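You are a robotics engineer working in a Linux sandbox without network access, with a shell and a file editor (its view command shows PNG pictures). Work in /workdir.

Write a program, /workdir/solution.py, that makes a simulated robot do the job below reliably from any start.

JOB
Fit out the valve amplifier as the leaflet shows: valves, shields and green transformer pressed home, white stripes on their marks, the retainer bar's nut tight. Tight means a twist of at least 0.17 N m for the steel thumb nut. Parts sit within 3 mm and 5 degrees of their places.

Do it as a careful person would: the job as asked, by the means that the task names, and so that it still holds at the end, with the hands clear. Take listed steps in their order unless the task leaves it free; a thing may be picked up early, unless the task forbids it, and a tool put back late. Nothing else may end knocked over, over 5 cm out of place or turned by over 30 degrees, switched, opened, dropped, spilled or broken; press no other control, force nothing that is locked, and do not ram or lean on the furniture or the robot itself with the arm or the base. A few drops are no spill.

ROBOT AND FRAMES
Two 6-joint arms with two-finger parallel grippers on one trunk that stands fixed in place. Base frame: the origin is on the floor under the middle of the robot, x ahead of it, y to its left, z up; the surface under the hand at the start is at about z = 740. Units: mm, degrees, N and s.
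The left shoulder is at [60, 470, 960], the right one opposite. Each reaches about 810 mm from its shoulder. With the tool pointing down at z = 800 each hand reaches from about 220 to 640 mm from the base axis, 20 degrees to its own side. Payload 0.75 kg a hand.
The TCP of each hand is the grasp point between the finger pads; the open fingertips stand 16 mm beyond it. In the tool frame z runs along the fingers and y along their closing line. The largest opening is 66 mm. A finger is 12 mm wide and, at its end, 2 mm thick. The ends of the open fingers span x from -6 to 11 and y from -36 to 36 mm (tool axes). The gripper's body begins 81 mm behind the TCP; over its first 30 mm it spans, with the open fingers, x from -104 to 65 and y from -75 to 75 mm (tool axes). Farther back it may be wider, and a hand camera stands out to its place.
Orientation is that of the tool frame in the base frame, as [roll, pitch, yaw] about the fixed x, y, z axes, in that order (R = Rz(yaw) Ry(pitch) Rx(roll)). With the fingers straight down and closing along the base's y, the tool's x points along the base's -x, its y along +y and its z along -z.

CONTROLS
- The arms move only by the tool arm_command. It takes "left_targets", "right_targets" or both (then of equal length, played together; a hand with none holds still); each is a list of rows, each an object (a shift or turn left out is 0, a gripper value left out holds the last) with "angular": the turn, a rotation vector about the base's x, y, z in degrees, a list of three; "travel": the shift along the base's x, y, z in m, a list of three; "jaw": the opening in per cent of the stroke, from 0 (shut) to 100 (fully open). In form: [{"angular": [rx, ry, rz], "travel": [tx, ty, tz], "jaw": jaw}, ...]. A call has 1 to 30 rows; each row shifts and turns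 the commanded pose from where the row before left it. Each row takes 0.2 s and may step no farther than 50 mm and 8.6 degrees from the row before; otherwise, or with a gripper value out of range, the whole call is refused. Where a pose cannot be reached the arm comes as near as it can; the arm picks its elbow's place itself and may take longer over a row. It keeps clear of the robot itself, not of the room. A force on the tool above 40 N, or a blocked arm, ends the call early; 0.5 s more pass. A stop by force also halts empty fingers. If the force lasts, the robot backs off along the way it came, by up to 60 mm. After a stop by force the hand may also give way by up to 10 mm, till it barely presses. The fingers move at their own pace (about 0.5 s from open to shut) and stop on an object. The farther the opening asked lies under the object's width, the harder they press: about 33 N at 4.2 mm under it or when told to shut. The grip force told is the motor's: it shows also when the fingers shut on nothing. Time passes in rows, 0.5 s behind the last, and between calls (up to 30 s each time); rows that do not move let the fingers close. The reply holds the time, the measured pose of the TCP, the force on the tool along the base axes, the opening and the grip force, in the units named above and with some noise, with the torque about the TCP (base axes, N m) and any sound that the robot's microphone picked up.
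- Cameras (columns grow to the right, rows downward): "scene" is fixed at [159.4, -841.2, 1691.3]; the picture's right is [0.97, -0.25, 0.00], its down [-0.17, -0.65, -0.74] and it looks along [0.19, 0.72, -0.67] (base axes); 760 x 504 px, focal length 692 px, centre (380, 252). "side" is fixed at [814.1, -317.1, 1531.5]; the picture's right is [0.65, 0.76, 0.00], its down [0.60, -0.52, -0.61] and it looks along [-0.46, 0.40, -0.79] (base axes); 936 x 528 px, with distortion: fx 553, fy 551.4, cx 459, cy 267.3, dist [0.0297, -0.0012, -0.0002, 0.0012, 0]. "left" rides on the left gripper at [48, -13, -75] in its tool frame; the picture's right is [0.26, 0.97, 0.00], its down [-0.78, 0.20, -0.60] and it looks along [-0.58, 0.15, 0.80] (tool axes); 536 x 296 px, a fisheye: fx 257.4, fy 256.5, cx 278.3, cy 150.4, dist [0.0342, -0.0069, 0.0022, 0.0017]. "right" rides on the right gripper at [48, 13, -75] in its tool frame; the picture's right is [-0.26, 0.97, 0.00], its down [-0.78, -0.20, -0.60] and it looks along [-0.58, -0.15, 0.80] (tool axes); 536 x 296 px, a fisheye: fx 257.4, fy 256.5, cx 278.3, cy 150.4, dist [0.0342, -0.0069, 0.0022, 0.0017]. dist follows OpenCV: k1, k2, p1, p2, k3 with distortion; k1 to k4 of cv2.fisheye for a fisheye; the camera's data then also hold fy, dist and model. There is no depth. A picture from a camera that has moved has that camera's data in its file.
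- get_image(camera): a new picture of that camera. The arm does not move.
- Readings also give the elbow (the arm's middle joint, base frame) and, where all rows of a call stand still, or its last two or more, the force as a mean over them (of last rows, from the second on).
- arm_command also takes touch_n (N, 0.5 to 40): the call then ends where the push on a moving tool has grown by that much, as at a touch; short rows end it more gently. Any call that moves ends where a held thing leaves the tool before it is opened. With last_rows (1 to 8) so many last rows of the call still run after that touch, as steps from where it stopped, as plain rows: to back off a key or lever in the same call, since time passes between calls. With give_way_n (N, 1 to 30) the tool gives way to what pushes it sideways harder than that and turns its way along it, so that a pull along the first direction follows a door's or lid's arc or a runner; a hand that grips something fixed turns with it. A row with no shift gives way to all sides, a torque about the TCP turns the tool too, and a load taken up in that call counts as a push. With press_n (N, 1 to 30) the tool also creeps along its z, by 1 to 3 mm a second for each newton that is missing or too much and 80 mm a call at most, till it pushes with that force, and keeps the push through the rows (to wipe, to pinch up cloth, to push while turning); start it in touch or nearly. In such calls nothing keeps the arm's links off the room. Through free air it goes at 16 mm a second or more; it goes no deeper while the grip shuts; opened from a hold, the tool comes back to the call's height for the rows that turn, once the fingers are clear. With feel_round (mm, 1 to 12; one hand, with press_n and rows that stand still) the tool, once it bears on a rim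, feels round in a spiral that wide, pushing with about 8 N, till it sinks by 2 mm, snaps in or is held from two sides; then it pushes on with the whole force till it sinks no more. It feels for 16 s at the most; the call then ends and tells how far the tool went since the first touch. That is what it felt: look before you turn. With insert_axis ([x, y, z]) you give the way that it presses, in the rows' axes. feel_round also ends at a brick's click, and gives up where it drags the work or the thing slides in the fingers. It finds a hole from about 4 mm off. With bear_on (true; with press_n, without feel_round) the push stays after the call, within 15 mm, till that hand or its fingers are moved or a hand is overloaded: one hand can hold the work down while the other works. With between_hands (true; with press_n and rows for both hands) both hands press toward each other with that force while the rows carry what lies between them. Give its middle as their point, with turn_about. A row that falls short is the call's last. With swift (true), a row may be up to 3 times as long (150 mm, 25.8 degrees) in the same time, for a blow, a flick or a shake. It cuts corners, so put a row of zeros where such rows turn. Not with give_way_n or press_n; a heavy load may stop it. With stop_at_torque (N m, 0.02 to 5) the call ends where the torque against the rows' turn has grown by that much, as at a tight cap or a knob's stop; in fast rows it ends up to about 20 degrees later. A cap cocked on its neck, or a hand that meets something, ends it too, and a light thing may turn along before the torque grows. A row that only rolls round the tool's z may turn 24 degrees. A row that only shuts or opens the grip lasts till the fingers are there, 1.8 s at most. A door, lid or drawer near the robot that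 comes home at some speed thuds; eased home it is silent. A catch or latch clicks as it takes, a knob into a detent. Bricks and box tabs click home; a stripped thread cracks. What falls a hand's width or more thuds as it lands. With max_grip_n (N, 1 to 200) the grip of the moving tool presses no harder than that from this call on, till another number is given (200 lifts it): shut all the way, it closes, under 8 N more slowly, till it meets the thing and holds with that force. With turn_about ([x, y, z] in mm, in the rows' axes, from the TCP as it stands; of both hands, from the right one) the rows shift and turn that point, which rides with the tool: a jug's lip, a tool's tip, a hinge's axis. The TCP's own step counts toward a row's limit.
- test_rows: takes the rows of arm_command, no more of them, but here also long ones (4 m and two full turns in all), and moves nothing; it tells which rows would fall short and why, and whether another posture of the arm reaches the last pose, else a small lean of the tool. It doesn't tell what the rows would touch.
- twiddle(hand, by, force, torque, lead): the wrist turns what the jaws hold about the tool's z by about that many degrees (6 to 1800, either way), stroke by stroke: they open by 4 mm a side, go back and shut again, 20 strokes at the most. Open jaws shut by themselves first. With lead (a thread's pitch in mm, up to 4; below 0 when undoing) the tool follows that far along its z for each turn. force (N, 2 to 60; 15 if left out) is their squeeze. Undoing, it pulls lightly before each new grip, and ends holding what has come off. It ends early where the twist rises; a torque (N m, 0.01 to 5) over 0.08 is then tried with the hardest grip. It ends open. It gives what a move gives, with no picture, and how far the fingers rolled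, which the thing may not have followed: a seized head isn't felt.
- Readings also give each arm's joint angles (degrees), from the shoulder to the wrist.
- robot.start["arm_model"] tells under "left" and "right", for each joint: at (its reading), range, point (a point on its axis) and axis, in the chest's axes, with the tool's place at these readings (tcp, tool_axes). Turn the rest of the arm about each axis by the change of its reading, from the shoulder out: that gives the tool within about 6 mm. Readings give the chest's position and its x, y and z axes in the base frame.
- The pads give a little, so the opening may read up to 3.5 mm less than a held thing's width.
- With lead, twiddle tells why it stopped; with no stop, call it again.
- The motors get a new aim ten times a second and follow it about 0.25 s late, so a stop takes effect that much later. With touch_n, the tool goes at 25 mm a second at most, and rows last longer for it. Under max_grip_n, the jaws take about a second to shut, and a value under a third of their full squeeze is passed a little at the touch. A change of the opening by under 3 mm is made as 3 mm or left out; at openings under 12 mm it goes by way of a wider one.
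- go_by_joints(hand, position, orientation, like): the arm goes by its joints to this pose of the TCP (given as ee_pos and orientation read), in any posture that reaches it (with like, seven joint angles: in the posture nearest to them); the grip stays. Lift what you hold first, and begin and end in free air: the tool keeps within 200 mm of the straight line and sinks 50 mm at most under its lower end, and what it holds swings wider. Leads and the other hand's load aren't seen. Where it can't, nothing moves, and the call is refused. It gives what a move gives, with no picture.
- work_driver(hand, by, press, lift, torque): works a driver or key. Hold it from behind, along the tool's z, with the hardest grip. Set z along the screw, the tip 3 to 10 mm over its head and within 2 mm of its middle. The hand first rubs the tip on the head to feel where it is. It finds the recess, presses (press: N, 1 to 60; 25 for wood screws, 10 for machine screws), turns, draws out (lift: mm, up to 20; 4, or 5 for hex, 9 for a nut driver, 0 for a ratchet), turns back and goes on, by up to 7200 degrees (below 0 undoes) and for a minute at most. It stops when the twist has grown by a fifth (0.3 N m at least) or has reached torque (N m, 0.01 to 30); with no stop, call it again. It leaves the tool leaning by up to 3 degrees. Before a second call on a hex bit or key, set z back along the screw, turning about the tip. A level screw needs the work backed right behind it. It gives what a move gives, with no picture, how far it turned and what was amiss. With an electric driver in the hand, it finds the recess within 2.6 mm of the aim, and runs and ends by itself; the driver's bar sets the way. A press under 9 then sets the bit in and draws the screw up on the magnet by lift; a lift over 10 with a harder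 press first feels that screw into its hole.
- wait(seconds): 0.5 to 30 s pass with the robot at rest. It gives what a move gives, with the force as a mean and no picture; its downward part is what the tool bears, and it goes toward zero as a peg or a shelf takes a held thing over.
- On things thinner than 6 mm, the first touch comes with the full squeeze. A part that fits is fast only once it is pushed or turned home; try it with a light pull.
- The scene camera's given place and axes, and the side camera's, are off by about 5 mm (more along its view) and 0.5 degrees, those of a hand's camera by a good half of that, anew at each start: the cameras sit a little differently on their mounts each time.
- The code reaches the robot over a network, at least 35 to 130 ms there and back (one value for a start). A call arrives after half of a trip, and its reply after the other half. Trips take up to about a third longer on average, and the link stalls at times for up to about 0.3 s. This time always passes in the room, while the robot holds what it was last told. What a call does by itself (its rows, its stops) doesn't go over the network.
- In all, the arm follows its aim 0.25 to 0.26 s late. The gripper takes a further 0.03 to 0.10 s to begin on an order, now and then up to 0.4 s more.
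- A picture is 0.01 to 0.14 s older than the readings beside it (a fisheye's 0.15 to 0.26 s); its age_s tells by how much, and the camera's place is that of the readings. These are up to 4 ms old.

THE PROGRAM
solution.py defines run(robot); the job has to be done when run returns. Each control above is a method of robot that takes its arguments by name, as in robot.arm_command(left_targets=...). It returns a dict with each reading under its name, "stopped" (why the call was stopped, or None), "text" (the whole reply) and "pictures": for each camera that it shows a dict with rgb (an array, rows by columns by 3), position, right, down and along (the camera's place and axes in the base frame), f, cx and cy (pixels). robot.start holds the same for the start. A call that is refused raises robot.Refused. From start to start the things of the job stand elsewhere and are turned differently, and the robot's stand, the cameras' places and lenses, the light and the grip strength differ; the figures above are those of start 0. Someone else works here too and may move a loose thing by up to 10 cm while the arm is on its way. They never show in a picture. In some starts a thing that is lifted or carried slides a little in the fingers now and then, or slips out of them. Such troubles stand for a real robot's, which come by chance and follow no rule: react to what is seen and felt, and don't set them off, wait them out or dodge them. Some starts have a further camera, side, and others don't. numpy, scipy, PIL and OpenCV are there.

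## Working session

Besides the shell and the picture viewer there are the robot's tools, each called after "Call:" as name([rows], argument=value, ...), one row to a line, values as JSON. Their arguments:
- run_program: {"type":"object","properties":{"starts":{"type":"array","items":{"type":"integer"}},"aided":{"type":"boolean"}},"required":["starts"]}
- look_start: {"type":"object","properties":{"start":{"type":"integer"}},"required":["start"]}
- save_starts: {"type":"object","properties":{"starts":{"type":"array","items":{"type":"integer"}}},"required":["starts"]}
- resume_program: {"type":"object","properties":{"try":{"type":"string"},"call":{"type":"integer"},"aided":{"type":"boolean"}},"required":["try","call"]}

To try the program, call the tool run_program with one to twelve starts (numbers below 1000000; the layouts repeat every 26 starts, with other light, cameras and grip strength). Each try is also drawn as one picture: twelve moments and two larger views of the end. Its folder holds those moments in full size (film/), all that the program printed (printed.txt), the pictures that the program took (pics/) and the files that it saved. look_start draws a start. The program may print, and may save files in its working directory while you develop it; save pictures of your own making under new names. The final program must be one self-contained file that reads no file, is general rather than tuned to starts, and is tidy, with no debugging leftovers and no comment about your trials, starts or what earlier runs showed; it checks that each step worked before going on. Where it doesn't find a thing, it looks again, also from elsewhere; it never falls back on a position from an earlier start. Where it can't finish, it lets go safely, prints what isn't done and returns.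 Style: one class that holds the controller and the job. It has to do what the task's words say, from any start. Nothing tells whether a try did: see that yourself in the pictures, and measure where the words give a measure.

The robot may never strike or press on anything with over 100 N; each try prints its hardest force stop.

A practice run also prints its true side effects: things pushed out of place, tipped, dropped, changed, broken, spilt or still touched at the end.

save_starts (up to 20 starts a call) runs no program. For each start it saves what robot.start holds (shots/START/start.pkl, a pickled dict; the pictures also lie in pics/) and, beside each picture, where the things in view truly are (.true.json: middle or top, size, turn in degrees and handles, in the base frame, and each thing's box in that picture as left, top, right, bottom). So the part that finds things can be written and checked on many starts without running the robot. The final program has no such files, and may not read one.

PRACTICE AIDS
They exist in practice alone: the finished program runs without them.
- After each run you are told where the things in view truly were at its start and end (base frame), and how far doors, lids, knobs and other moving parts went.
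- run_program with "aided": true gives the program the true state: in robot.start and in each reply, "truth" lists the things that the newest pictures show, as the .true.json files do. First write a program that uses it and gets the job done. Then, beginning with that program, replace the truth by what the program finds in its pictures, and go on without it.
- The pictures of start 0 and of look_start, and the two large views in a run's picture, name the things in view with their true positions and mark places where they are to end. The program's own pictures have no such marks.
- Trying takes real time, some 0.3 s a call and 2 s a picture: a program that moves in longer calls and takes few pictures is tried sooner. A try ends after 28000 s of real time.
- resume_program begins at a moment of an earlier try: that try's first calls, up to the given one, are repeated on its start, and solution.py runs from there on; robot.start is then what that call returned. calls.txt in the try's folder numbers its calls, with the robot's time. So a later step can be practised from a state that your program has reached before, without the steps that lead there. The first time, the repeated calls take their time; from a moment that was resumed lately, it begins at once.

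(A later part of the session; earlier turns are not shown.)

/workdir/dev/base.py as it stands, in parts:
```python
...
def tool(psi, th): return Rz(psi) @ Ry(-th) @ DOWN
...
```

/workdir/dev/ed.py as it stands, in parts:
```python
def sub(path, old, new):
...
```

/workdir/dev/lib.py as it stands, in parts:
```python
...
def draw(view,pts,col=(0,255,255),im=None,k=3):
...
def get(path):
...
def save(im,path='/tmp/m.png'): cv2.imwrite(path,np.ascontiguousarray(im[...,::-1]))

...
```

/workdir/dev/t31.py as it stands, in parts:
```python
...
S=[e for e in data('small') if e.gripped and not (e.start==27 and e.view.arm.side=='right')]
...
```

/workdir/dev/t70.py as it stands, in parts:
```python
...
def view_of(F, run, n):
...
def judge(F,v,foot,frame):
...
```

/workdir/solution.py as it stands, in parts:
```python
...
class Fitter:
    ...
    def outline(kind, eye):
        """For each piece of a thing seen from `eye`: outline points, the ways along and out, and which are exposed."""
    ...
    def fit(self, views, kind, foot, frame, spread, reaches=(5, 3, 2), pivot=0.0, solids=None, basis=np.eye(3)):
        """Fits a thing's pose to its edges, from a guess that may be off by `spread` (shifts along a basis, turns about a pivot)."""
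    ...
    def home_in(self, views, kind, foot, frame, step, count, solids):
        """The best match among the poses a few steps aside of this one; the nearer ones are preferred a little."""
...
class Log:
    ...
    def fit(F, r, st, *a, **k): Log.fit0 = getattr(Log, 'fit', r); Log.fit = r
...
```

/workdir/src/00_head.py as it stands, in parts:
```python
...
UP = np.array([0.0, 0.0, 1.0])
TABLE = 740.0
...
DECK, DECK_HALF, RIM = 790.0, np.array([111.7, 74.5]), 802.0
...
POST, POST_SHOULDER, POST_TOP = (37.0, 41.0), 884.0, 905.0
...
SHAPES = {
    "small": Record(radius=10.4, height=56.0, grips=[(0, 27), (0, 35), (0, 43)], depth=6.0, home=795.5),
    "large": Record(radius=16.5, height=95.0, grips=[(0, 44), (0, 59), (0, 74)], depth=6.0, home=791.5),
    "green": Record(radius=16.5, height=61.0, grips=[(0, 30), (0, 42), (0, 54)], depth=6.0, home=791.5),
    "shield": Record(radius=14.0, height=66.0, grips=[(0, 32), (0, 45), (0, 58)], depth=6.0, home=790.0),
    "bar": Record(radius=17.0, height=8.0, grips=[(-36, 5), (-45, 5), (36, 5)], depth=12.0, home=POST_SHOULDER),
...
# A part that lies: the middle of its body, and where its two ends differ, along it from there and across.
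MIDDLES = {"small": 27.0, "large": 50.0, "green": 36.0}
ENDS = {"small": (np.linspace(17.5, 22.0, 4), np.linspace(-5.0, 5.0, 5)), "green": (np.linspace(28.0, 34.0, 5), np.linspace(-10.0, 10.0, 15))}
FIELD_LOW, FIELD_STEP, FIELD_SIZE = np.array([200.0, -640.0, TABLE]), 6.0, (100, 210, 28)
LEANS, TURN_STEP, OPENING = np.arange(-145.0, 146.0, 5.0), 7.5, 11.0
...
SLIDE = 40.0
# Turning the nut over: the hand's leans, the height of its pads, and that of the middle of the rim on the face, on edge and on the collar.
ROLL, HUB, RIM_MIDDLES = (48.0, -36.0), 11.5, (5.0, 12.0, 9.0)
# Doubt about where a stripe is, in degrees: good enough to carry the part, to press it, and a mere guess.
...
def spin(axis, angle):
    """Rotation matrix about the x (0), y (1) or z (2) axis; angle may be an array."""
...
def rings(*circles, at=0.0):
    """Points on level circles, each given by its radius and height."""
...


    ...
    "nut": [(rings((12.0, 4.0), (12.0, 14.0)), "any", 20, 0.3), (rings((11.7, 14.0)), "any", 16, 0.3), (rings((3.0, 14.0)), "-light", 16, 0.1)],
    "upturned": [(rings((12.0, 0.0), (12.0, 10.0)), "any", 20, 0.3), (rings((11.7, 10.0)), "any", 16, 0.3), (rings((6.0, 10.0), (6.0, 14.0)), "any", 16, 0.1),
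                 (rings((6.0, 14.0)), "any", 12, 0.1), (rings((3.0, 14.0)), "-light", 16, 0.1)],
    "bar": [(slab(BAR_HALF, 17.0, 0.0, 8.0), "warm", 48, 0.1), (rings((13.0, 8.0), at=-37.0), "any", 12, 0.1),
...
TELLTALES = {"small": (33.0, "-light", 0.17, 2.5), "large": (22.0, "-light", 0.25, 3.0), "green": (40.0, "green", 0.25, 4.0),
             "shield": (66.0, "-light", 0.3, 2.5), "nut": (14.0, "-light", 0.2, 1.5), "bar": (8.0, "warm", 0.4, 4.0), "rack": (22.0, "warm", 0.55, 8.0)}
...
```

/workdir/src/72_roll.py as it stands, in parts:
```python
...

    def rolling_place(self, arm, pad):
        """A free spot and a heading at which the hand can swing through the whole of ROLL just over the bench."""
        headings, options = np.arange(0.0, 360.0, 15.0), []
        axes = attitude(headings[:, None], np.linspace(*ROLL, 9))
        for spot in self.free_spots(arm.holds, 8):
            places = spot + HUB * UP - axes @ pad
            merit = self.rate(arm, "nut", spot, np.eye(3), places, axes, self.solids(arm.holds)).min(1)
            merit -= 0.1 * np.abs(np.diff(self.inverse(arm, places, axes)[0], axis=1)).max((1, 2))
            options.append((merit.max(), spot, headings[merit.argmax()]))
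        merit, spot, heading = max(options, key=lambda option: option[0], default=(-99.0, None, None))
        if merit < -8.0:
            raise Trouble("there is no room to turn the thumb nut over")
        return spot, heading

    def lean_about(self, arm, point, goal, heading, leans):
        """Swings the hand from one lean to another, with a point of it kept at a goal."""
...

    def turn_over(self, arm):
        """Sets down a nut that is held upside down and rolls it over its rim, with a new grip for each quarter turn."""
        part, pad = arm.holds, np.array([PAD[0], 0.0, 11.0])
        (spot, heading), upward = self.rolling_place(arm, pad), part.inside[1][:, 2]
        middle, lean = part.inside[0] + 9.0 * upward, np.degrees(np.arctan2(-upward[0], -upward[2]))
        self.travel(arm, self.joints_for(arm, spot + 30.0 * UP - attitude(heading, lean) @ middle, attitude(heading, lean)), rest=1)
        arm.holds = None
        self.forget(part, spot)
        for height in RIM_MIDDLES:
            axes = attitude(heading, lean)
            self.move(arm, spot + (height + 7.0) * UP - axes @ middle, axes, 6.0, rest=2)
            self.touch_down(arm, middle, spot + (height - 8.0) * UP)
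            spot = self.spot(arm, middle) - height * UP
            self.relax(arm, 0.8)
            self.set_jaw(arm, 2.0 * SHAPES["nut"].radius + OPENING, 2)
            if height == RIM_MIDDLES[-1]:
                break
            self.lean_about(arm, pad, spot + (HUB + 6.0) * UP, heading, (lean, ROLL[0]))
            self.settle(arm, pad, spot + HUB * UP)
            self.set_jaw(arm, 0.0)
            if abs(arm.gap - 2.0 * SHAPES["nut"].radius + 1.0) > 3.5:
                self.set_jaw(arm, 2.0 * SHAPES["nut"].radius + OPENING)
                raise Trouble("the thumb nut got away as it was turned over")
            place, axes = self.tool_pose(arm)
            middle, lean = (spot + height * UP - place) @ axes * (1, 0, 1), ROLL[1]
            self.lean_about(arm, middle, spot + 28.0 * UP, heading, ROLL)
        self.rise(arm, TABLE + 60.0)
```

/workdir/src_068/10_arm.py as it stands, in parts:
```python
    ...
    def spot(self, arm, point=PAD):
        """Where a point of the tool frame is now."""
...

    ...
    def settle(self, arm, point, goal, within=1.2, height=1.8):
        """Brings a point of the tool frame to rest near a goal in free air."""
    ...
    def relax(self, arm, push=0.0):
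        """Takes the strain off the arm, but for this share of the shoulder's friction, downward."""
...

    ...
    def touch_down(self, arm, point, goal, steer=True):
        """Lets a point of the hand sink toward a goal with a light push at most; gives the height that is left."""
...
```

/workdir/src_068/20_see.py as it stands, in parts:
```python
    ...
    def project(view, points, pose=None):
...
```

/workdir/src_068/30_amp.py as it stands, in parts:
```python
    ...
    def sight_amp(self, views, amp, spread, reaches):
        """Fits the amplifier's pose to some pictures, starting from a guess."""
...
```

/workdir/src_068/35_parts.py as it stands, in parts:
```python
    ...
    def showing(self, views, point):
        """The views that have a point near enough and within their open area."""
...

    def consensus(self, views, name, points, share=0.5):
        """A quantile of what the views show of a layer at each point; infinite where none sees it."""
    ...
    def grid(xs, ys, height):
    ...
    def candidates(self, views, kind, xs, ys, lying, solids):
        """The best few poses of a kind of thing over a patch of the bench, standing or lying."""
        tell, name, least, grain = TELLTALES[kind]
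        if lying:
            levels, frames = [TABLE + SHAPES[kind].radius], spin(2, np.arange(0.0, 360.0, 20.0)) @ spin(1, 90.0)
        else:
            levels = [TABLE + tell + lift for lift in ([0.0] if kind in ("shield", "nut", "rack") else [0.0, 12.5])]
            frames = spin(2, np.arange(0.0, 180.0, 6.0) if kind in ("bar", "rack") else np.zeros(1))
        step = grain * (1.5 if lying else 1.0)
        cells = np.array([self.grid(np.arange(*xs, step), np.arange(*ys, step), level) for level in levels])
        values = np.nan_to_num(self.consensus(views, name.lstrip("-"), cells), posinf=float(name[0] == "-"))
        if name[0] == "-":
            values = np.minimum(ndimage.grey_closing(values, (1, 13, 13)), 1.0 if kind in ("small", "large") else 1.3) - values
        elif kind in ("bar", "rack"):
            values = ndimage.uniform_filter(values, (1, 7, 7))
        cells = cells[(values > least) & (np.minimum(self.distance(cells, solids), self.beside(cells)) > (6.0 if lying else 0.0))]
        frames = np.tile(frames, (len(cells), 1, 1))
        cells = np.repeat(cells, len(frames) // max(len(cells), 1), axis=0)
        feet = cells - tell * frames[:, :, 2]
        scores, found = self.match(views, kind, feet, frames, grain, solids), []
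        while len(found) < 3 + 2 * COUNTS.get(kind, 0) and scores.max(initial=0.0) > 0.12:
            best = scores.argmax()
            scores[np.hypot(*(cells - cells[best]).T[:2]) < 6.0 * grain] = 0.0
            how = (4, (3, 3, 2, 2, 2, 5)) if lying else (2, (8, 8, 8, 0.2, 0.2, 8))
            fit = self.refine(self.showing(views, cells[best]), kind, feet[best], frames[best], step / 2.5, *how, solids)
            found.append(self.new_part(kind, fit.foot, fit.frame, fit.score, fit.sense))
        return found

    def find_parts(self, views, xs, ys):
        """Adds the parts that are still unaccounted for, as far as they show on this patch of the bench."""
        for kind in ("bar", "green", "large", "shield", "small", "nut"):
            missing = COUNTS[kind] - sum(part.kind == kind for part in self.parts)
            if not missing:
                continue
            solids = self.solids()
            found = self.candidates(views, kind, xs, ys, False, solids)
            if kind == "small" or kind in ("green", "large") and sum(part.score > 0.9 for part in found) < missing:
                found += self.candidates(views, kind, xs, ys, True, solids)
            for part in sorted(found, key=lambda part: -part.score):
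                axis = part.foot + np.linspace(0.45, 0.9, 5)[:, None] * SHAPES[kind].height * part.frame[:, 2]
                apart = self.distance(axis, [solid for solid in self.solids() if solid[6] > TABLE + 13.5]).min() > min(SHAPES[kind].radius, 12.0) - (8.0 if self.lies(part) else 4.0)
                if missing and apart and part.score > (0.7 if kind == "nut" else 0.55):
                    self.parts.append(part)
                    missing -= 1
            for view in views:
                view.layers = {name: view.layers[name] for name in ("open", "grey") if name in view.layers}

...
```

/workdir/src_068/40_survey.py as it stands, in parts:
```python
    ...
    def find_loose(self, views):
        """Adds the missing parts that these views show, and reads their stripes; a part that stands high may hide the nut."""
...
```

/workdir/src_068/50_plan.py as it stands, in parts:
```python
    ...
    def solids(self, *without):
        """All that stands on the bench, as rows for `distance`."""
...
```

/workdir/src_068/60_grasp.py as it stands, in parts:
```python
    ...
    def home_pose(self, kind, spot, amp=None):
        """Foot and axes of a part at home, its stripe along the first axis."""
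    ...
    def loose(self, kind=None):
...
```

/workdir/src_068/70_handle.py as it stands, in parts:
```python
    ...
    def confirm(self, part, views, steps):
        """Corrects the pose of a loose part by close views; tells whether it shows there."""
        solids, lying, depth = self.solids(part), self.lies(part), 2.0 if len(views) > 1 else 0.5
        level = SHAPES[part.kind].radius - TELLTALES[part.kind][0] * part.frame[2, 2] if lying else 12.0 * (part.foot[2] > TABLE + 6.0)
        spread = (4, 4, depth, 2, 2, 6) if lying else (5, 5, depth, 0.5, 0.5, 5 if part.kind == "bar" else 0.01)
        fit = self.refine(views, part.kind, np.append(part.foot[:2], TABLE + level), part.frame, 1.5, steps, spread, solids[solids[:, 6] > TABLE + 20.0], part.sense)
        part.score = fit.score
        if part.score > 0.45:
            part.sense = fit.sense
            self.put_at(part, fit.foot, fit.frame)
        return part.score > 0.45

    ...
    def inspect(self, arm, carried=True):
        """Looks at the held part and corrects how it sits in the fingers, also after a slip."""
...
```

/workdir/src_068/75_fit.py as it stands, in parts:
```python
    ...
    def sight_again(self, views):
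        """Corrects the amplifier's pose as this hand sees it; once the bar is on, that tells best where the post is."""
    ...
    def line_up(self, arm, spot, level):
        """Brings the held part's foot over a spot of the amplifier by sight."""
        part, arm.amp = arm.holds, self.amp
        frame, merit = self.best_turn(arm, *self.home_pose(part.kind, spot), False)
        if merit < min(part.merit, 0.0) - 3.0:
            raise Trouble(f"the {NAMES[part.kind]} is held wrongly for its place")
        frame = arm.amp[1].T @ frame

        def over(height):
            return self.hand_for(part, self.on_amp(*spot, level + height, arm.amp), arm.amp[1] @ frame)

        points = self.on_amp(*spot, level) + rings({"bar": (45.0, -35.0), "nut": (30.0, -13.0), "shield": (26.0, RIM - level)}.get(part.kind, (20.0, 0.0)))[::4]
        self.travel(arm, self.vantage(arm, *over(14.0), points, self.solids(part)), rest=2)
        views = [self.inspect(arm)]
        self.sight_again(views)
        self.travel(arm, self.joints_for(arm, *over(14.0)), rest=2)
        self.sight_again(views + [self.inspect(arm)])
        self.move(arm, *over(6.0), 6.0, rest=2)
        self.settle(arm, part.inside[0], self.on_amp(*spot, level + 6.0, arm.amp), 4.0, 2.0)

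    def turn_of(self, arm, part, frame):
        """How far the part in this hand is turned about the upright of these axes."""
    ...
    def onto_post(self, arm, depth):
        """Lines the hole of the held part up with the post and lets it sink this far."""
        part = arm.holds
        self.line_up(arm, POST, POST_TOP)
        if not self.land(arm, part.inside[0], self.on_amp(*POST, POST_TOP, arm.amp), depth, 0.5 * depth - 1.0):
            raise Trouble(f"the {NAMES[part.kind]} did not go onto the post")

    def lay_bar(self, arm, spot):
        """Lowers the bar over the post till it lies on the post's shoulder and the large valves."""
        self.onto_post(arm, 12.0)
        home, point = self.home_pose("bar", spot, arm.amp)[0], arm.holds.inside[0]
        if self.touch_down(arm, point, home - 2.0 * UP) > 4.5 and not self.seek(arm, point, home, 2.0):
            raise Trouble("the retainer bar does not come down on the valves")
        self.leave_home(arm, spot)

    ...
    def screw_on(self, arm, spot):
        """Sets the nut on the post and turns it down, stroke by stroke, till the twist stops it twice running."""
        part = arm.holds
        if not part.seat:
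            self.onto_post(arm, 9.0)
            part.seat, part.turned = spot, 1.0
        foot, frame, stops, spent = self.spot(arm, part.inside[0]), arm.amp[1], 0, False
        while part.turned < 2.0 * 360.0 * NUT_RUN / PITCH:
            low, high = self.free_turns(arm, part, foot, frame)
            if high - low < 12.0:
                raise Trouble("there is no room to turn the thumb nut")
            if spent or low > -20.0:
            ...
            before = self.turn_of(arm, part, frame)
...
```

```bash
cd /workdir/dev && export PYTHONPATH=$PYTHONPATH:. && cat > t71.py <<'EOF'
from lib import *
F,d=get('/workdir/runs/070_start114/seen.pkl'); V=d['views']
ims=[]
for c in ((318,-14,754),(555,-182,754),(315,-204,747)):
    c=np.array(c,float); S=sorted(F.showing(V,c),key=lambda v:np.linalg.norm(v.place-c)); print(len(S),[int(np.linalg.norm(v.place-c)) for v in S])
    for v in S[::max(len(S)//7,1)][:7]:
        u=np.rint(F.project(v,c[None])[0]).astype(int); im=np.pad(v.rgb,((60,60),(60,60),(0,0)))[u[1]+10:u[1]+110,u[0]+10:u[0]+110]
        ims.append(cv2.resize((255*np.clip(im/240,0,1)**.75).astype(np.uint8),None,fx=2,fy=2,interpolation=cv2.INTER_CUBIC))
top=np.vstack([np.hstack(ims[i:i+7]) for i in (0,7,14)])
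cells=F.grid(np.arange(250,700,2.),np.arange(-400,60,2.),754.)
L=[np.nan_to_num(F.consensus(V,'light',cells,q),posinf=1) for q in (.2,.5,.8)]
row=np.hstack([cv2.resize(np.clip(l*180,0,255).astype(np.uint8),None,fx=2,fy=2) for l in L]); row=np.pad(row,((0,0),(0,1400-row.shape[1])))
save(np.vstack([top,np.dstack([row]*3)]))
EOF
python3 t71.py; sed -n '/def layer/,/def sample/p;/def step/,/def trace/p' ../src/20_see.py
```

```text
22 [266, 268, 279, 280, 285, 287, 289, 293, 296, 305, 307, 308, 310, 320, 327, 328, 348, 366, 376, 408, 446, 448]
26 [268, 271, 281, 294, 300, 303, 314, 344, 347, 364, 366, 369, 370, 373, 387, 407, 420, 422, 424, 428, 431, 432, 450, 452, 456, 472]
19 [287, 288, 298, 302, 306, 309, 310, 313, 316, 320, 322, 327, 335, 345, 387, 389, 403, 422, 422]
    def layer(self, view, name):
        """A picture's colour measures, with the table's grey taken as white of brightness one."""
        if name not in view.layers:
            if name == "open":
                value = self.open_area(view)
            elif name == "grey":
                value = self.table_colour(view)
            else:
                colour = cv2.GaussianBlur(view.rgb / self.layer(view, "grey"), (0, 0), 0.6)
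                red, green, blue = cv2.split(colour)
                total = red + green + blue + 0.15
                value = {"light": lambda: total / 3.15,
                         "any": lambda: np.sqrt(colour + 0.05),
                         "edge": lambda: self.edge_ways(np.sqrt(colour + 0.05)),
                         "vivid": lambda: 3.0 * np.ptp(colour, axis=2) / total + np.maximum(0.6 - total / 3.15, 0.0),
                         "white": lambda: np.minimum(np.minimum(red, green), blue),
                         "red": lambda: 3.0 * (red - green - 1.5 * np.maximum(green - blue, 0.0)) / total,
                         "green": lambda: 3.0 * (green - red - np.maximum(blue - 0.8 * green, 0.0)) / total,
                         "warm": lambda: 3.0 * (red - blue) / total}[name]()
            view.layers[name] = value
        return view.layers[name]

    @staticmethod
    def edge_ways(colour):
        """Which way the edges face at each pixel, faint ones too, as cosine and sine of twice their angle."""
        slopes = cv2.Sobel(colour, -1, 1, 0, scale=0.125) + 1j * cv2.Sobel(colour, -1, 0, 1, scale=0.125)
        ways = np.sum(slopes ** 2, axis=2) / (np.sum(np.abs(slopes) ** 2, axis=2) + 0.03 ** 2)
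        return cv2.GaussianBlur(np.dstack([ways.real, ways.imag]).astype(np.float32), (0, 0), 1.2)

    def step(self, view, name, inner, outer):
    def step(self, view, name, inner, outer):
        """By how much a layer falls from pixels inside of an outline to pixels outside of it."""
        """By how much a layer falls from pixels inside of an outline to pixels outside of it."""
        image, sign = self.layer(view, name.lstrip("-")), -1.0 if name[0] == "-" else 1.0
        image, sign = self.layer(view, name.lstrip("-")), -1.0 if name[0] == "-" else 1.0
        if "edge" in name:
        if "edge" in name:
            ways, (x, y) = self.sample(image, (inner + outer) / 2), np.moveaxis(unit(outer - inner), -1, 0)
            ways, (x, y) = self.sample(image, (inner + outer) / 2), np.moveaxis(unit(outer - inner), -1, 0)
            return sign * (ways[..., 0] * (x * x - y * y) / 2 + ways[..., 1] * x * y)
            return sign * (ways[..., 0] * (x * x - y * y) / 2 + ways[..., 1] * x * y)
        fall = self.sample(image, inner) - self.sample(image, outer)
        fall = self.sample(image, inner) - self.sample(image, outer)
        return np.linalg.norm(fall, axis=-1) if name == "any" else sign * fall
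        return np.linalg.norm(fall, axis=-1) if name == "any" else sign * fall


    def table_colour(self, view):
    def table_colour(self, view):
        """The commonest greyish colour among the pixels that look at the bench."""
        """The commonest greyish colour among the pixels that look at the bench."""
        rows, columns = np.mgrid[0:view.rgb.shape[0]:4, 0:view.rgb.shape[1]:4]
        rows, columns = np.mgrid[0:view.rgb.shape[0]:4, 0:view.rgb.shape[1]:4]
        spots = self.on_level(view, np.stack([columns, rows], -1), TABLE)
        spots = self.on_level(view, np.stack([columns, rows], -1), TABLE)
        colours = cv2.blur(view.rgb.astype(np.float32), (3, 3))[::4, ::4]
        colours = cv2.blur(view.rgb.astype(np.float32), (3, 3))[::4, ::4]
        usable = (self.layer(view, "open")[::4, ::4] > 0) & (np.ptp(colours, axis=2) < 0.36 * colours.max(2)) & (colours.max(2) > 50)
        usable = (self.layer(view, "open")[::4, ::4] > 0) & (np.ptp(colours, axis=2) < 0.36 * colours.max(2)) & (colours.max(2) > 50)
        bench = usable & (spots[..., 0] > 245) & (spots[..., 0] < 650) & (np.abs(spots[..., 1] - self.middle) < 215)
        bench = usable & (spots[..., 0] > 245) & (spots[..., 0] < 650) & (np.abs(spots[..., 1] - self.middle) < 215)
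        if bench.sum() < 300:
        if bench.sum() < 300:
            return view.arm.grey
            return view.arm.grey
        colours = colours[bench]
        colours = colours[bench]
        logs = np.log(colours)
        logs = np.log(colours)
        tint = np.column_stack([logs[:, 1] / 0.2, (logs[:, 0] - logs[:, 2]) / 0.05, (logs[:, 0] - logs[:, 1]) / 0.04])
        tint = np.column_stack([logs[:, 1] / 0.2, (logs[:, 0] - logs[:, 2]) / 0.05, (logs[:, 0] - logs[:, 1]) / 0.04])
        seeds = tint[::len(tint) // 60]
        seeds = tint[::len(tint) // 60]
        alike = np.linalg.norm(tint - seeds[:, None], axis=2) < 1.2
        alike = np.linalg.norm(tint - seeds[:, None], axis=2) < 1.2
        view.arm.grey = np.median(colours[alike[alike.sum(1).argmax()]], axis=0)
        view.arm.grey = np.median(colours[alike[alike.sum(1).argmax()]], axis=0)
        return view.arm.grey
        return view.arm.grey


    def find_edges(self, view, name, pixels, normals, reach, least):
    def find_edges(self, view, name, pixels, normals, reach, least):
        """Along each normal, where a layer falls most steeply; and whether it does so clearly."""
        """Along each normal, where a layer falls most steeply; and whether it does so clearly."""
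        steps = np.arange(-reach - 0.5, reach + 0.51, 0.5)
        steps = np.arange(-reach - 0.5, reach + 0.51, 0.5)
        fall = self.step(view, name, *(pixels[:, None] + (steps[:, None] + half) * normals[:, None] for half in (-0.5, 0.5)))
        fall = self.step(view, name, *(pixels[:, None] + (steps[:, None] + half) * normals[:, None] for half in (-0.5, 0.5)))
        best = np.clip(np.argmax(fall * np.exp(-0.4 * (steps / reach) ** 2), axis=1), 1, len(steps) - 2)
        best = np.clip(np.argmax(fall * np.exp(-0.4 * (steps / reach) ** 2), axis=1), 1, len(steps) - 2)
        before, peak, after = (fall[np.arange(len(best)), best + shift] for shift in (-1, 0, 1))
        before, peak, after = (fall[np.arange(len(best)), best + shift] for shift in (-1, 0, 1))
        fine = np.clip(0.5 * (before - after) / np.minimum(before - 2 * peak + after, -1e-6), -1, 1)
        fine = np.clip(0.5 * (before - after) / np.minimum(before - 2 * peak + after, -1e-6), -1, 1)
        return pixels + normals * (steps[best] + 0.5 * fine)[:, None], (peak > least) & (peak >= 0.93 * np.maximum(before, after))
        return pixels + normals * (steps[best] + 0.5 * fine)[:, None], (peak > least) & (peak >= 0.93 * np.maximum(before, after))


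    def trace(self, view, points, outward, name, least, reach, pose=None, masked=True):
    def trace(self, view, points, outward, name, least, reach, pose=None, masked=True):
        """Finds the edges that belong to outline points, on which a layer falls in the outward direction."""
        along, across = outward
        pixels = self.project(view, points, pose)
        tangents = unit(self.project(view, points + 0.1 * along, pose) - pixels)
        normals = tangents[:, ::-1] * (1, -1)
        normals *= np.sign(np.sum(normals * (self.project(view, points + 0.1 * across, pose) - pixels), axis=1))[:, None]
        found, clear = self.find_edges(view, name, pixels, normals, reach, least)
        usable = self.layer(view, "open") if masked else np.ones(view.rgb.shape[:2], np.float32)
        shown = self.sample(usable, pixels) > 0.99
        return found, normals, clear & shown & (self.sample(usable, found + normals) > 0.99), shown

    def edge_misses(self, tracks, place, axes):
        """By how many pixels the outline points of a thing at this pose miss the edges found for them."""
        return np.concatenate([np.sum((self.project(view, place + points @ axes.T) - found) * normals, axis=1) for view, points, found, normals in tracks])

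    @staticmethod
    def adjust(misfit, start, mean, spread, noise, rounds=3):
        """Robust least squares with a prior; gives the values, the data's information and the misfits."""
        values = np.array(start, float)
        for _ in range(rounds):
            misses = misfit(values)
            slopes = np.column_stack([(misfit(values + step) - misses) / 0.01 for step in 0.01 * np.eye(len(values))])
            change = np.zeros(len(values))
            for _ in range(4):
                weights = 1.0 / (noise ** 2 + (misses + slopes @ change) ** 2 / 2.0)
                information = slopes.T @ (slopes * weights[:, None])
                change = np.linalg.solve(information + np.diag(spread ** -2.0), (mean - values) / spread ** 2 - slopes.T @ (weights * misses))
            values = values + change
        return values, information, misfit(values)
```

View /tmp/m.png

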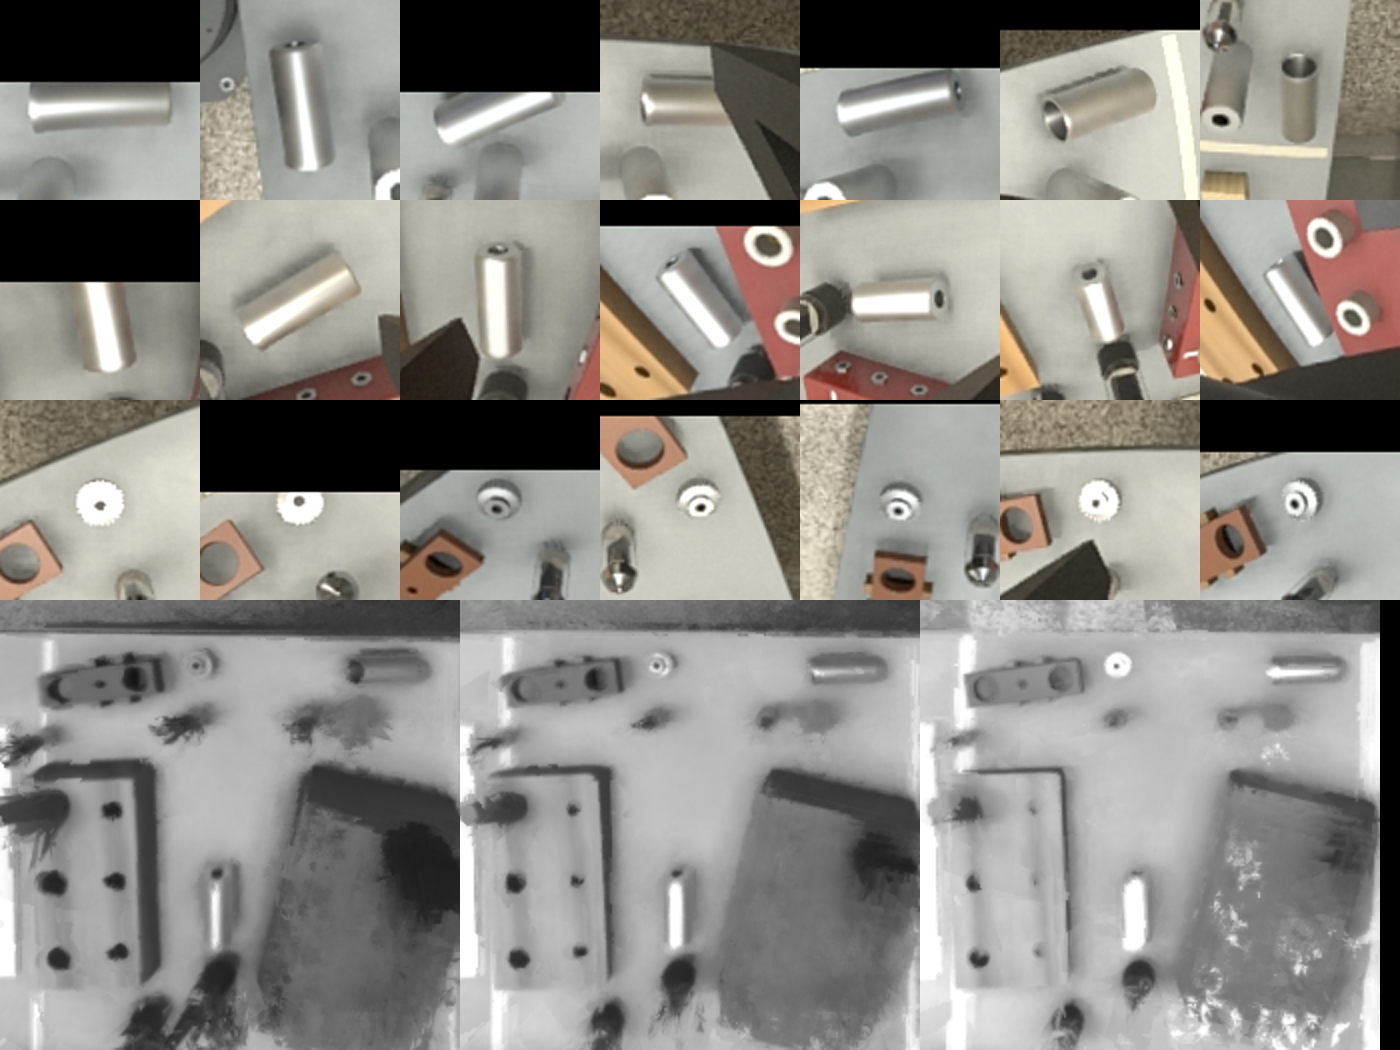

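```bash
cd /workdir && cp solution_069.py solution.py && python3 - <<'EOF'
import sys; sys.path.insert(0,'dev')
from ed import sub
sub('src/00_head.py', '''(rings((6.0, 10.0), (6.0, 14.0)), "any", 16, 0.1),
                 (rings((6.0, 14.0)), "any", 12, 0.1)''', '''(rings((6.5, 10.0), (6.5, 14.0)), "any", 16, 0.1),
                 (rings((6.5, 14.0)), "any", 12, 0.1)''')
EOF
cd dev && export PYTHONPATH=$PYTHONPATH:. && cat > t72.py <<'EOF'
from t70 import *
F,d=get('/workdir/runs/070_start114/seen.pkl'); ims=[]
for n in (1253,1258,1260,1262,1288,1299,1312,1326):
    v=view_of(F,'069_start138',n); P,A=v.tool; foot=P+A@(3,0,12)-11*UP
    if n not in (1258,1260,1262): v.gap=40.
    fs=[F.fit([v],'upturned',*F.home_in([v],'nut',foot+dz*UP,np.eye(3),1.5,4,()),(3,3,3,2,2,.01),(5,3,2),9.) for dz in (-4,0,4)]
    fs+=[F.fit([v],'upturned',f.foot+4*UP,np.eye(3),(3,3,3,2,2,.01),(5,3,2),9.) for f in fs]
    f=max(fs,key=lambda f:f.score); print(n,(f.foot-foot).round(1),round(f.score,2),round(f.share,2),f.change[6:], judge(F,v,f.foot-4*UP,f.frame))
    E=F.outline('upturned',(v.place-f.foot)@f.frame); k=3
    im=cv2.resize((255*np.clip(v.rgb/240,0,1)**.75).astype(np.uint8),None,fx=k,fy=k,interpolation=cv2.INTER_CUBIC)
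    draw(v,np.vstack([F.project(v,f.foot+p[x]@f.frame.T) for p,_,_,x in E]),(255,0,255),im,k); ims.append(im[55*k:155*k,225*k:335*k])
save(np.vstack([np.hstack(ims[:4]),np.hstack(ims[4:])]))
EOF
python3 t72.py; sed -n '/def open_area/,/def layer/p' ../src/20_see.py | head -30
```

```text
1253 [-0.5 -4.4  5.9] 0.74 0.62 [-0.18  0.01  0.29  0.36  0.18] [0.6  0.42 0.76 0.64]
1258 [-3.7 -1.9  5.9] 0.74 0.48 [-0.13  0.01  0.34  0.27  0.  ] [0.73 0.44 0.73 0.44]
1260 [-2.8  4.4  8.7] 1.16 0.8 [-0.39 -0.11  0.06  0.22  0.05] [0.75 0.53 1.18 0.83]
1262 [-2.4  3.9  7.9] 1.04 0.74 [-0.31 -0.12  0.11  0.21  0.09] [0.75 0.56 1.09 0.79]
1288 [-4.3  1.1  2.1] 0.98 0.81 [-0.34  0.    0.15  0.21  0.12] [0.88 0.63 0.98 0.81]
1299 [-3.   2.3  2.7] 1.08 0.89 [-0.39 -0.02  0.11  0.26  0.12] [0.71 0.63 1.08 0.85]
1312 [ 2.9 -0.3 -2.1] 1.14 0.79 [-0.27  0.21  0.21  0.33  0.15] [1.08 0.63 1.13 0.78]
1326 [-0.4 -1.3  0.6] 1.0 0.85 [-0.19  0.17  0.25  0.34  0.15] [0.67 0.67 0.99 0.84]
    def open_area(self, view):
        """One where the picture shows the room, zero on the fingers and outside of the lens."""
        mask = np.ones(view.rgb.shape[:2], np.uint8)
        for finger in self.finger_points(view.gap):
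            corners = self.project(view, finger, self.mounted(view.arm, view.mount))
            for first in range(0, len(corners) - 4, 4):
                cv2.fillConvexPoly(mask, cv2.convexHull(np.rint(corners[first:first + 8]).astype(np.int32)), 0)
        rows, columns = np.indices(mask.shape)
        mask[np.hypot(columns - view.centre[0], rows - view.centre[1]) > 1.04 * view.focal[0]] = 0
        return cv2.erode(mask, np.ones((5, 5), np.uint8), borderValue=0).astype(np.float32)

    def layer(self, view, name):
```

View /tmp/m.png

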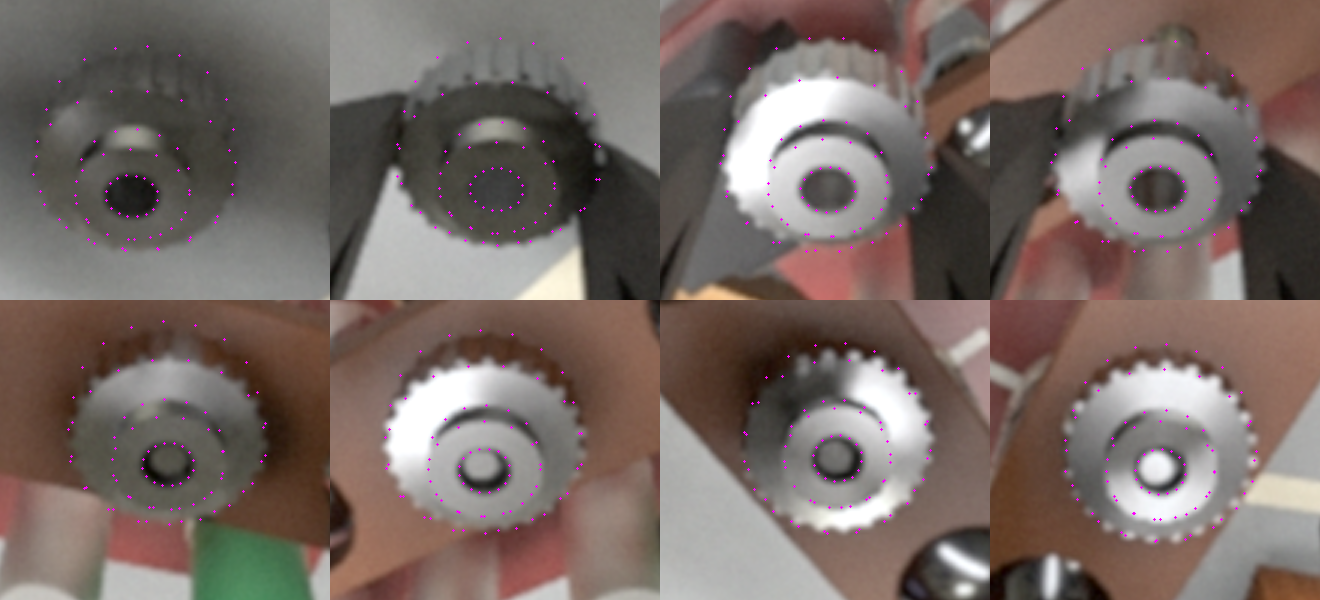

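```bash
cd /workdir && for f in runs/0[4-6]*/printed.txt; do awk '/==== /{n=($0~/==== nut/)} n&&/sight_again/{printf "%s/%s ", $4, $6}' $f; done | fold -w 200; echo; python3 - <<'EOF'
import sys; sys.path.insert(0,'dev')
from ed import sub
H,P,R,Fi,S,Ha='src/00_head.py','src/35_parts.py','src/72_roll.py','src/75_fit.py','src/40_survey.py','src/70_handle.py'
sub(H,'(rings((6.5, 10.0), (6.5, 14.0))','(rings((6.8, 10.0), (6.8, 14.0))'); sub(H,'(rings((6.5, 14.0))','(rings((6.8, 14.0))')
sub(H,'"green": 36.0}','"green": 36.0, "shield": 33.0}')
sub(H,"""# Turning the nut over: the hand's leans, the height of its pads, and that of the middle of the rim on the face, on edge and on the collar.
ROLL, HUB, RIM_MIDDLES = (48.0, -36.0), 11.5, (5.0, 12.0, 9.0)""","""# Turning the nut over: the hand's leans, the height of its pads as the tips touch the bench, and that of the rim's middle on the face, on edge and on the collar.
ROLL, HUB, RIM_MIDDLES = (48.0, -36.0), 8.5, (5.0, 12.0, 9.0)""")
sub(R,"""    def rolling_place(""",'''    def upside_down(self, part, views):
        """Whether these views of the held nut show its collar on top."""
        def score(view, look):
            foot, frame = view.tool[0] + view.tool[1] @ part.inside[0], view.tool[1] @ part.inside[1]
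            return max(self.fit([view], look, foot + lift * frame[:, 2], frame, (2.0, 2.0, 2.0, 1.5, 1.5, 0.01), pivot=9.0).score for lift in (-2.0, 0.0, 2.0, 4.0))

        return sum(score(view, "upturned") - score(view, "nut") for view in views) > 0.0

    def rolling_place(''')
sub(R,"places = spot + HUB * UP - axes @ pad","places = spot + (HUB + 3.0) * UP - axes @ pad")
sub(R,"""            self.lean_about(arm, pad, spot + (HUB + 6.0) * UP, heading, (lean, ROLL[0]))
            self.settle(arm, pad, spot + HUB * UP)
""","""            self.lean_about(arm, pad, spot + (HUB + 9.0) * UP, heading, (lean, ROLL[0]))
            self.settle(arm, pad, spot + (HUB + 7.0) * UP, 1.2, 3.0)
            self.touch_down(arm, pad, spot + (HUB - 7.0) * UP)
            spot[2] = self.spot(arm, pad)[2] - HUB
            self.relax(arm, -0.8)
""")
sub(R,"part.inside[0] + 9.0 * upward","part.inside[0] + 7.0 * upward")
sub(Fi,'''"""Brings the held part's foot over a spot of the amplifier by sight."""''','''"""Brings the held part's foot over a spot of the amplifier by sight; gives the views."""''')
sub(Fi,"""        self.sight_again(views + [self.inspect(arm)])
""","""        views.append(self.inspect(arm))
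        self.sight_again(views)
""")
sub(Fi,"""level + 6.0, arm.amp), 4.0, 2.0)
""","""level + 6.0, arm.amp), 4.0, 2.0)
        return views
""")
sub(Fi,'''        """Lines the hole of the held part up with the post and lets it sink this far."""
        part = arm.holds
        self.line_up(arm, POST, POST_TOP)
''','''        """Feels the hole of the held part onto the post and lets it sink this far."""
        part = arm.holds
''')
sub(Fi,"""        self.onto_post(arm, 12.0)
""","""        self.line_up(arm, spot, POST_TOP)
        self.onto_post(arm, 12.0)
""")
sub(Fi,"""            self.onto_post(arm, 9.0)
""","""            if self.upside_down(part, self.line_up(arm, spot, POST_TOP)):
                return self.turn_over(arm)
            self.onto_post(arm, 9.0)
""")
sub(P,"""self.consensus(views, name.lstrip("-"), cells), posinf""","""self.consensus(views, name.lstrip("-"), cells, 0.2 if lying and kind == "shield" else 0.5), posinf""")
sub(P,"""kind in ("green", "large") and sum""","""kind in MIDDLES and sum""")
sub(P,"""            levels = [TABLE + tell + lift for lift in ([0.0] if kind in ("shield", "nut", "rack") else [0.0, 12.5])]""","""            levels = TABLE + tell + np.array(PERCHES[kind])""")
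sub(H,"FIELD_LOW, FIELD_STEP, FIELD_SIZE =","""# How high over the bench a thing may stand: in the rack, on its rest or on the nut, or on the deck.
PERCHES = {"small": (0.0, 12.5), "large": (0.0, 12.5), "green": (0.0, 12.5), "shield": (0.0,), "bar": (0.0, 12.5, DECK - TABLE), "nut": (0.0,), "rack": (0.0,)}
FIELD_LOW, FIELD_STEP, FIELD_SIZE =""")
sub(Ha,"""        level = SHAPES[part.kind].radius - TELLTALES[part.kind][0] * part.frame[2, 2] if lying else 12.0 * (part.foot[2] > TABLE + 6.0)
""","""        perch = min((0.0, 12.0, DECK - TABLE), key=lambda height: abs(TABLE + height - part.foot[2]))
        level = SHAPES[part.kind].radius - TELLTALES[part.kind][0] * part.frame[2, 2] if lying else perch
""")
EOF
cd dev && export PYTHONPATH=$PYTHONPATH:. && cat > t73.py <<'EOF'
from t70 import *
F,d=get('/workdir/runs/070_start114/seen.pkl'); V=d['views']; t=time.time()
print([(p.foot+33*p.frame[:,2],p.frame[:,2]) for p in d['lying']])
for p in F.candidates(V,'shield',(F.front+5,F.back-10),(F.middle-290,F.middle+290),True,F.solids()): print((p.foot+33*p.frame[:,2]).round(0),p.frame[:,2],round(p.score,2),round(p.sense,2))
print(time.time()-t)
F.find_loose(V); print([(p.kind,p.foot.round(0),round(p.score,2)) for p in F.loose('shield')])
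for n in (891,893):
    v=view_of(F,'069_start133',n); v.gap=23.
    amp=(np.array([502.,114,790]),spin(2,-89.)); s=F.sight_amp([v],amp,(6,1.5),(9,7,3,2,1.5)); foot,frame=F.home_pose('bar',POST,s.amp)
    f=F.fit([v],'bar',foot,frame,(5,5,3,1,1,8),(7,3,2)); print(n,s.share,f.share,f.score)
EOF
python3 t73.py
```

```text
0.65/0.15 0.74/0.25 0.73/0.20 0.75/0.15 0.76/0.15 0.53/0.20 0.66/0.05 0.50/0.65 0.74/0.20 0.74/0.20 0.64/0.83 0.69/0.81 0.60/0.81 0.65/0.74 0.72/0.50 0.65/0.55 0.71/0.92 0.66/0.84 0.80/0.50 0.77/0.92 
amplifier/not 0.70/0.87 0.62/0.88 0.69/0.85 0.54/0.92 0.82/0.15 0.83/0.15 0.79/0.85 0.83/0.81 0.75/0.89 0.60/0.83 0.68/0.65 0.61/0.50 0.90/0.69 0.76/0.61 0.79/0.30 0.74/0.15 0.67/0.49 0.55/0.55 0.81/0
.30 0.75/0.60 0.62/0.82 0.63/0.72 0.70/0.20 0.61/0.84 0.59/0.79 0.63/0.89 0.82/0.50 0.75/0.92 0.56/0.20 0.64/0.75 0.73/0.25 0.67/0.20 0.45/0.71 0.51/0.73 0.69/0.68 0.51/0.60 0.66/0.81 0.61/0.77 0.61/0
.84 0.73/0.81 0.63/0.79 0.66/0.80 0.78/0.83 0.63/0.70 0.52/0.64 0.44/0.70 0.80/0.88 0.70/0.97 0.73/0.79 0.73/0.84 0.67/0.55 0.68/0.40 0.75/0.20 0.70/0.15 0.48/0.70 0.56/0.70 0.68/0.84 0.60/0.85 0.70/0
.78 0.62/0.77 0.75/0.40 0.60/0.25 0.69/0.30 0.67/0.00 0.65/0.76 0.71/0.64 0.79/0.50 0.75/0.92 0.79/0.30 0.73/0.20 0.76/0.75 0.73/0.84 0.69/0.62 0.80/0.68 0.61/0.35 0.68/0.40 0.81/0.45 0.72/0.85 0.76/0
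.80 0.66/0.74 0.76/0.79 0.70/0.73 0.77/0.82 0.69/0.70 0.68/0.82 0.67/0.72 0.79/0.80 0.72/0.72 0.72/0.81 0.61/0.73 0.76/0.81 0.71/0.73 0.69/0.80 0.63/0.70 0.69/0.71 0.74/0.50 
[(array([ 555.61, -190.84,  756.28]), array([-1.,  0.,  0.])), (array([319.69, -16.75, 754.5 ]), array([0., 1., 0.]))]
[ 555. -183.  754.] [-1.   -0.02  0.01] 0.84 0.09
[ 468. -479.  754.] [ 0.36  0.93 -0.02] 0.59 0.06
[319. -14. 754.] [-0.03  1.   -0.01] 0.86 0.13
[ 443. -375.  756.] [-0.99 -0.14  0.01] 0.5 0.16
[319. -14. 754.] [-0.03  1.   -0.02] 0.85 0.08
[ 736. -329.  754.] [ 0.15  0.99 -0.  ] 0.72 0.0
[ 308. -256.  751.] [-0.99  0.12  0.02] 0.6 0.03
[317. -15. 755.] [ 0.29 -0.96 -0.01] 0.51 0.01
[ 308. -248.  752.] [-0.97  0.23  0.01] 0.52 0.01
6.943181276321411
[('shield', array([366., -44., 740.]), np.float64(1.14)), ('shield', array([319., -47., 755.]), np.float64(0.86)), ('shield', array([ 588., -183.,  754.]), np.float64(0.84))]
891 0.23214285714285715 0.15492957746478872 0.0999425129396132
893 0.1 0.16071428571428573 -0.0033370824004718413
```

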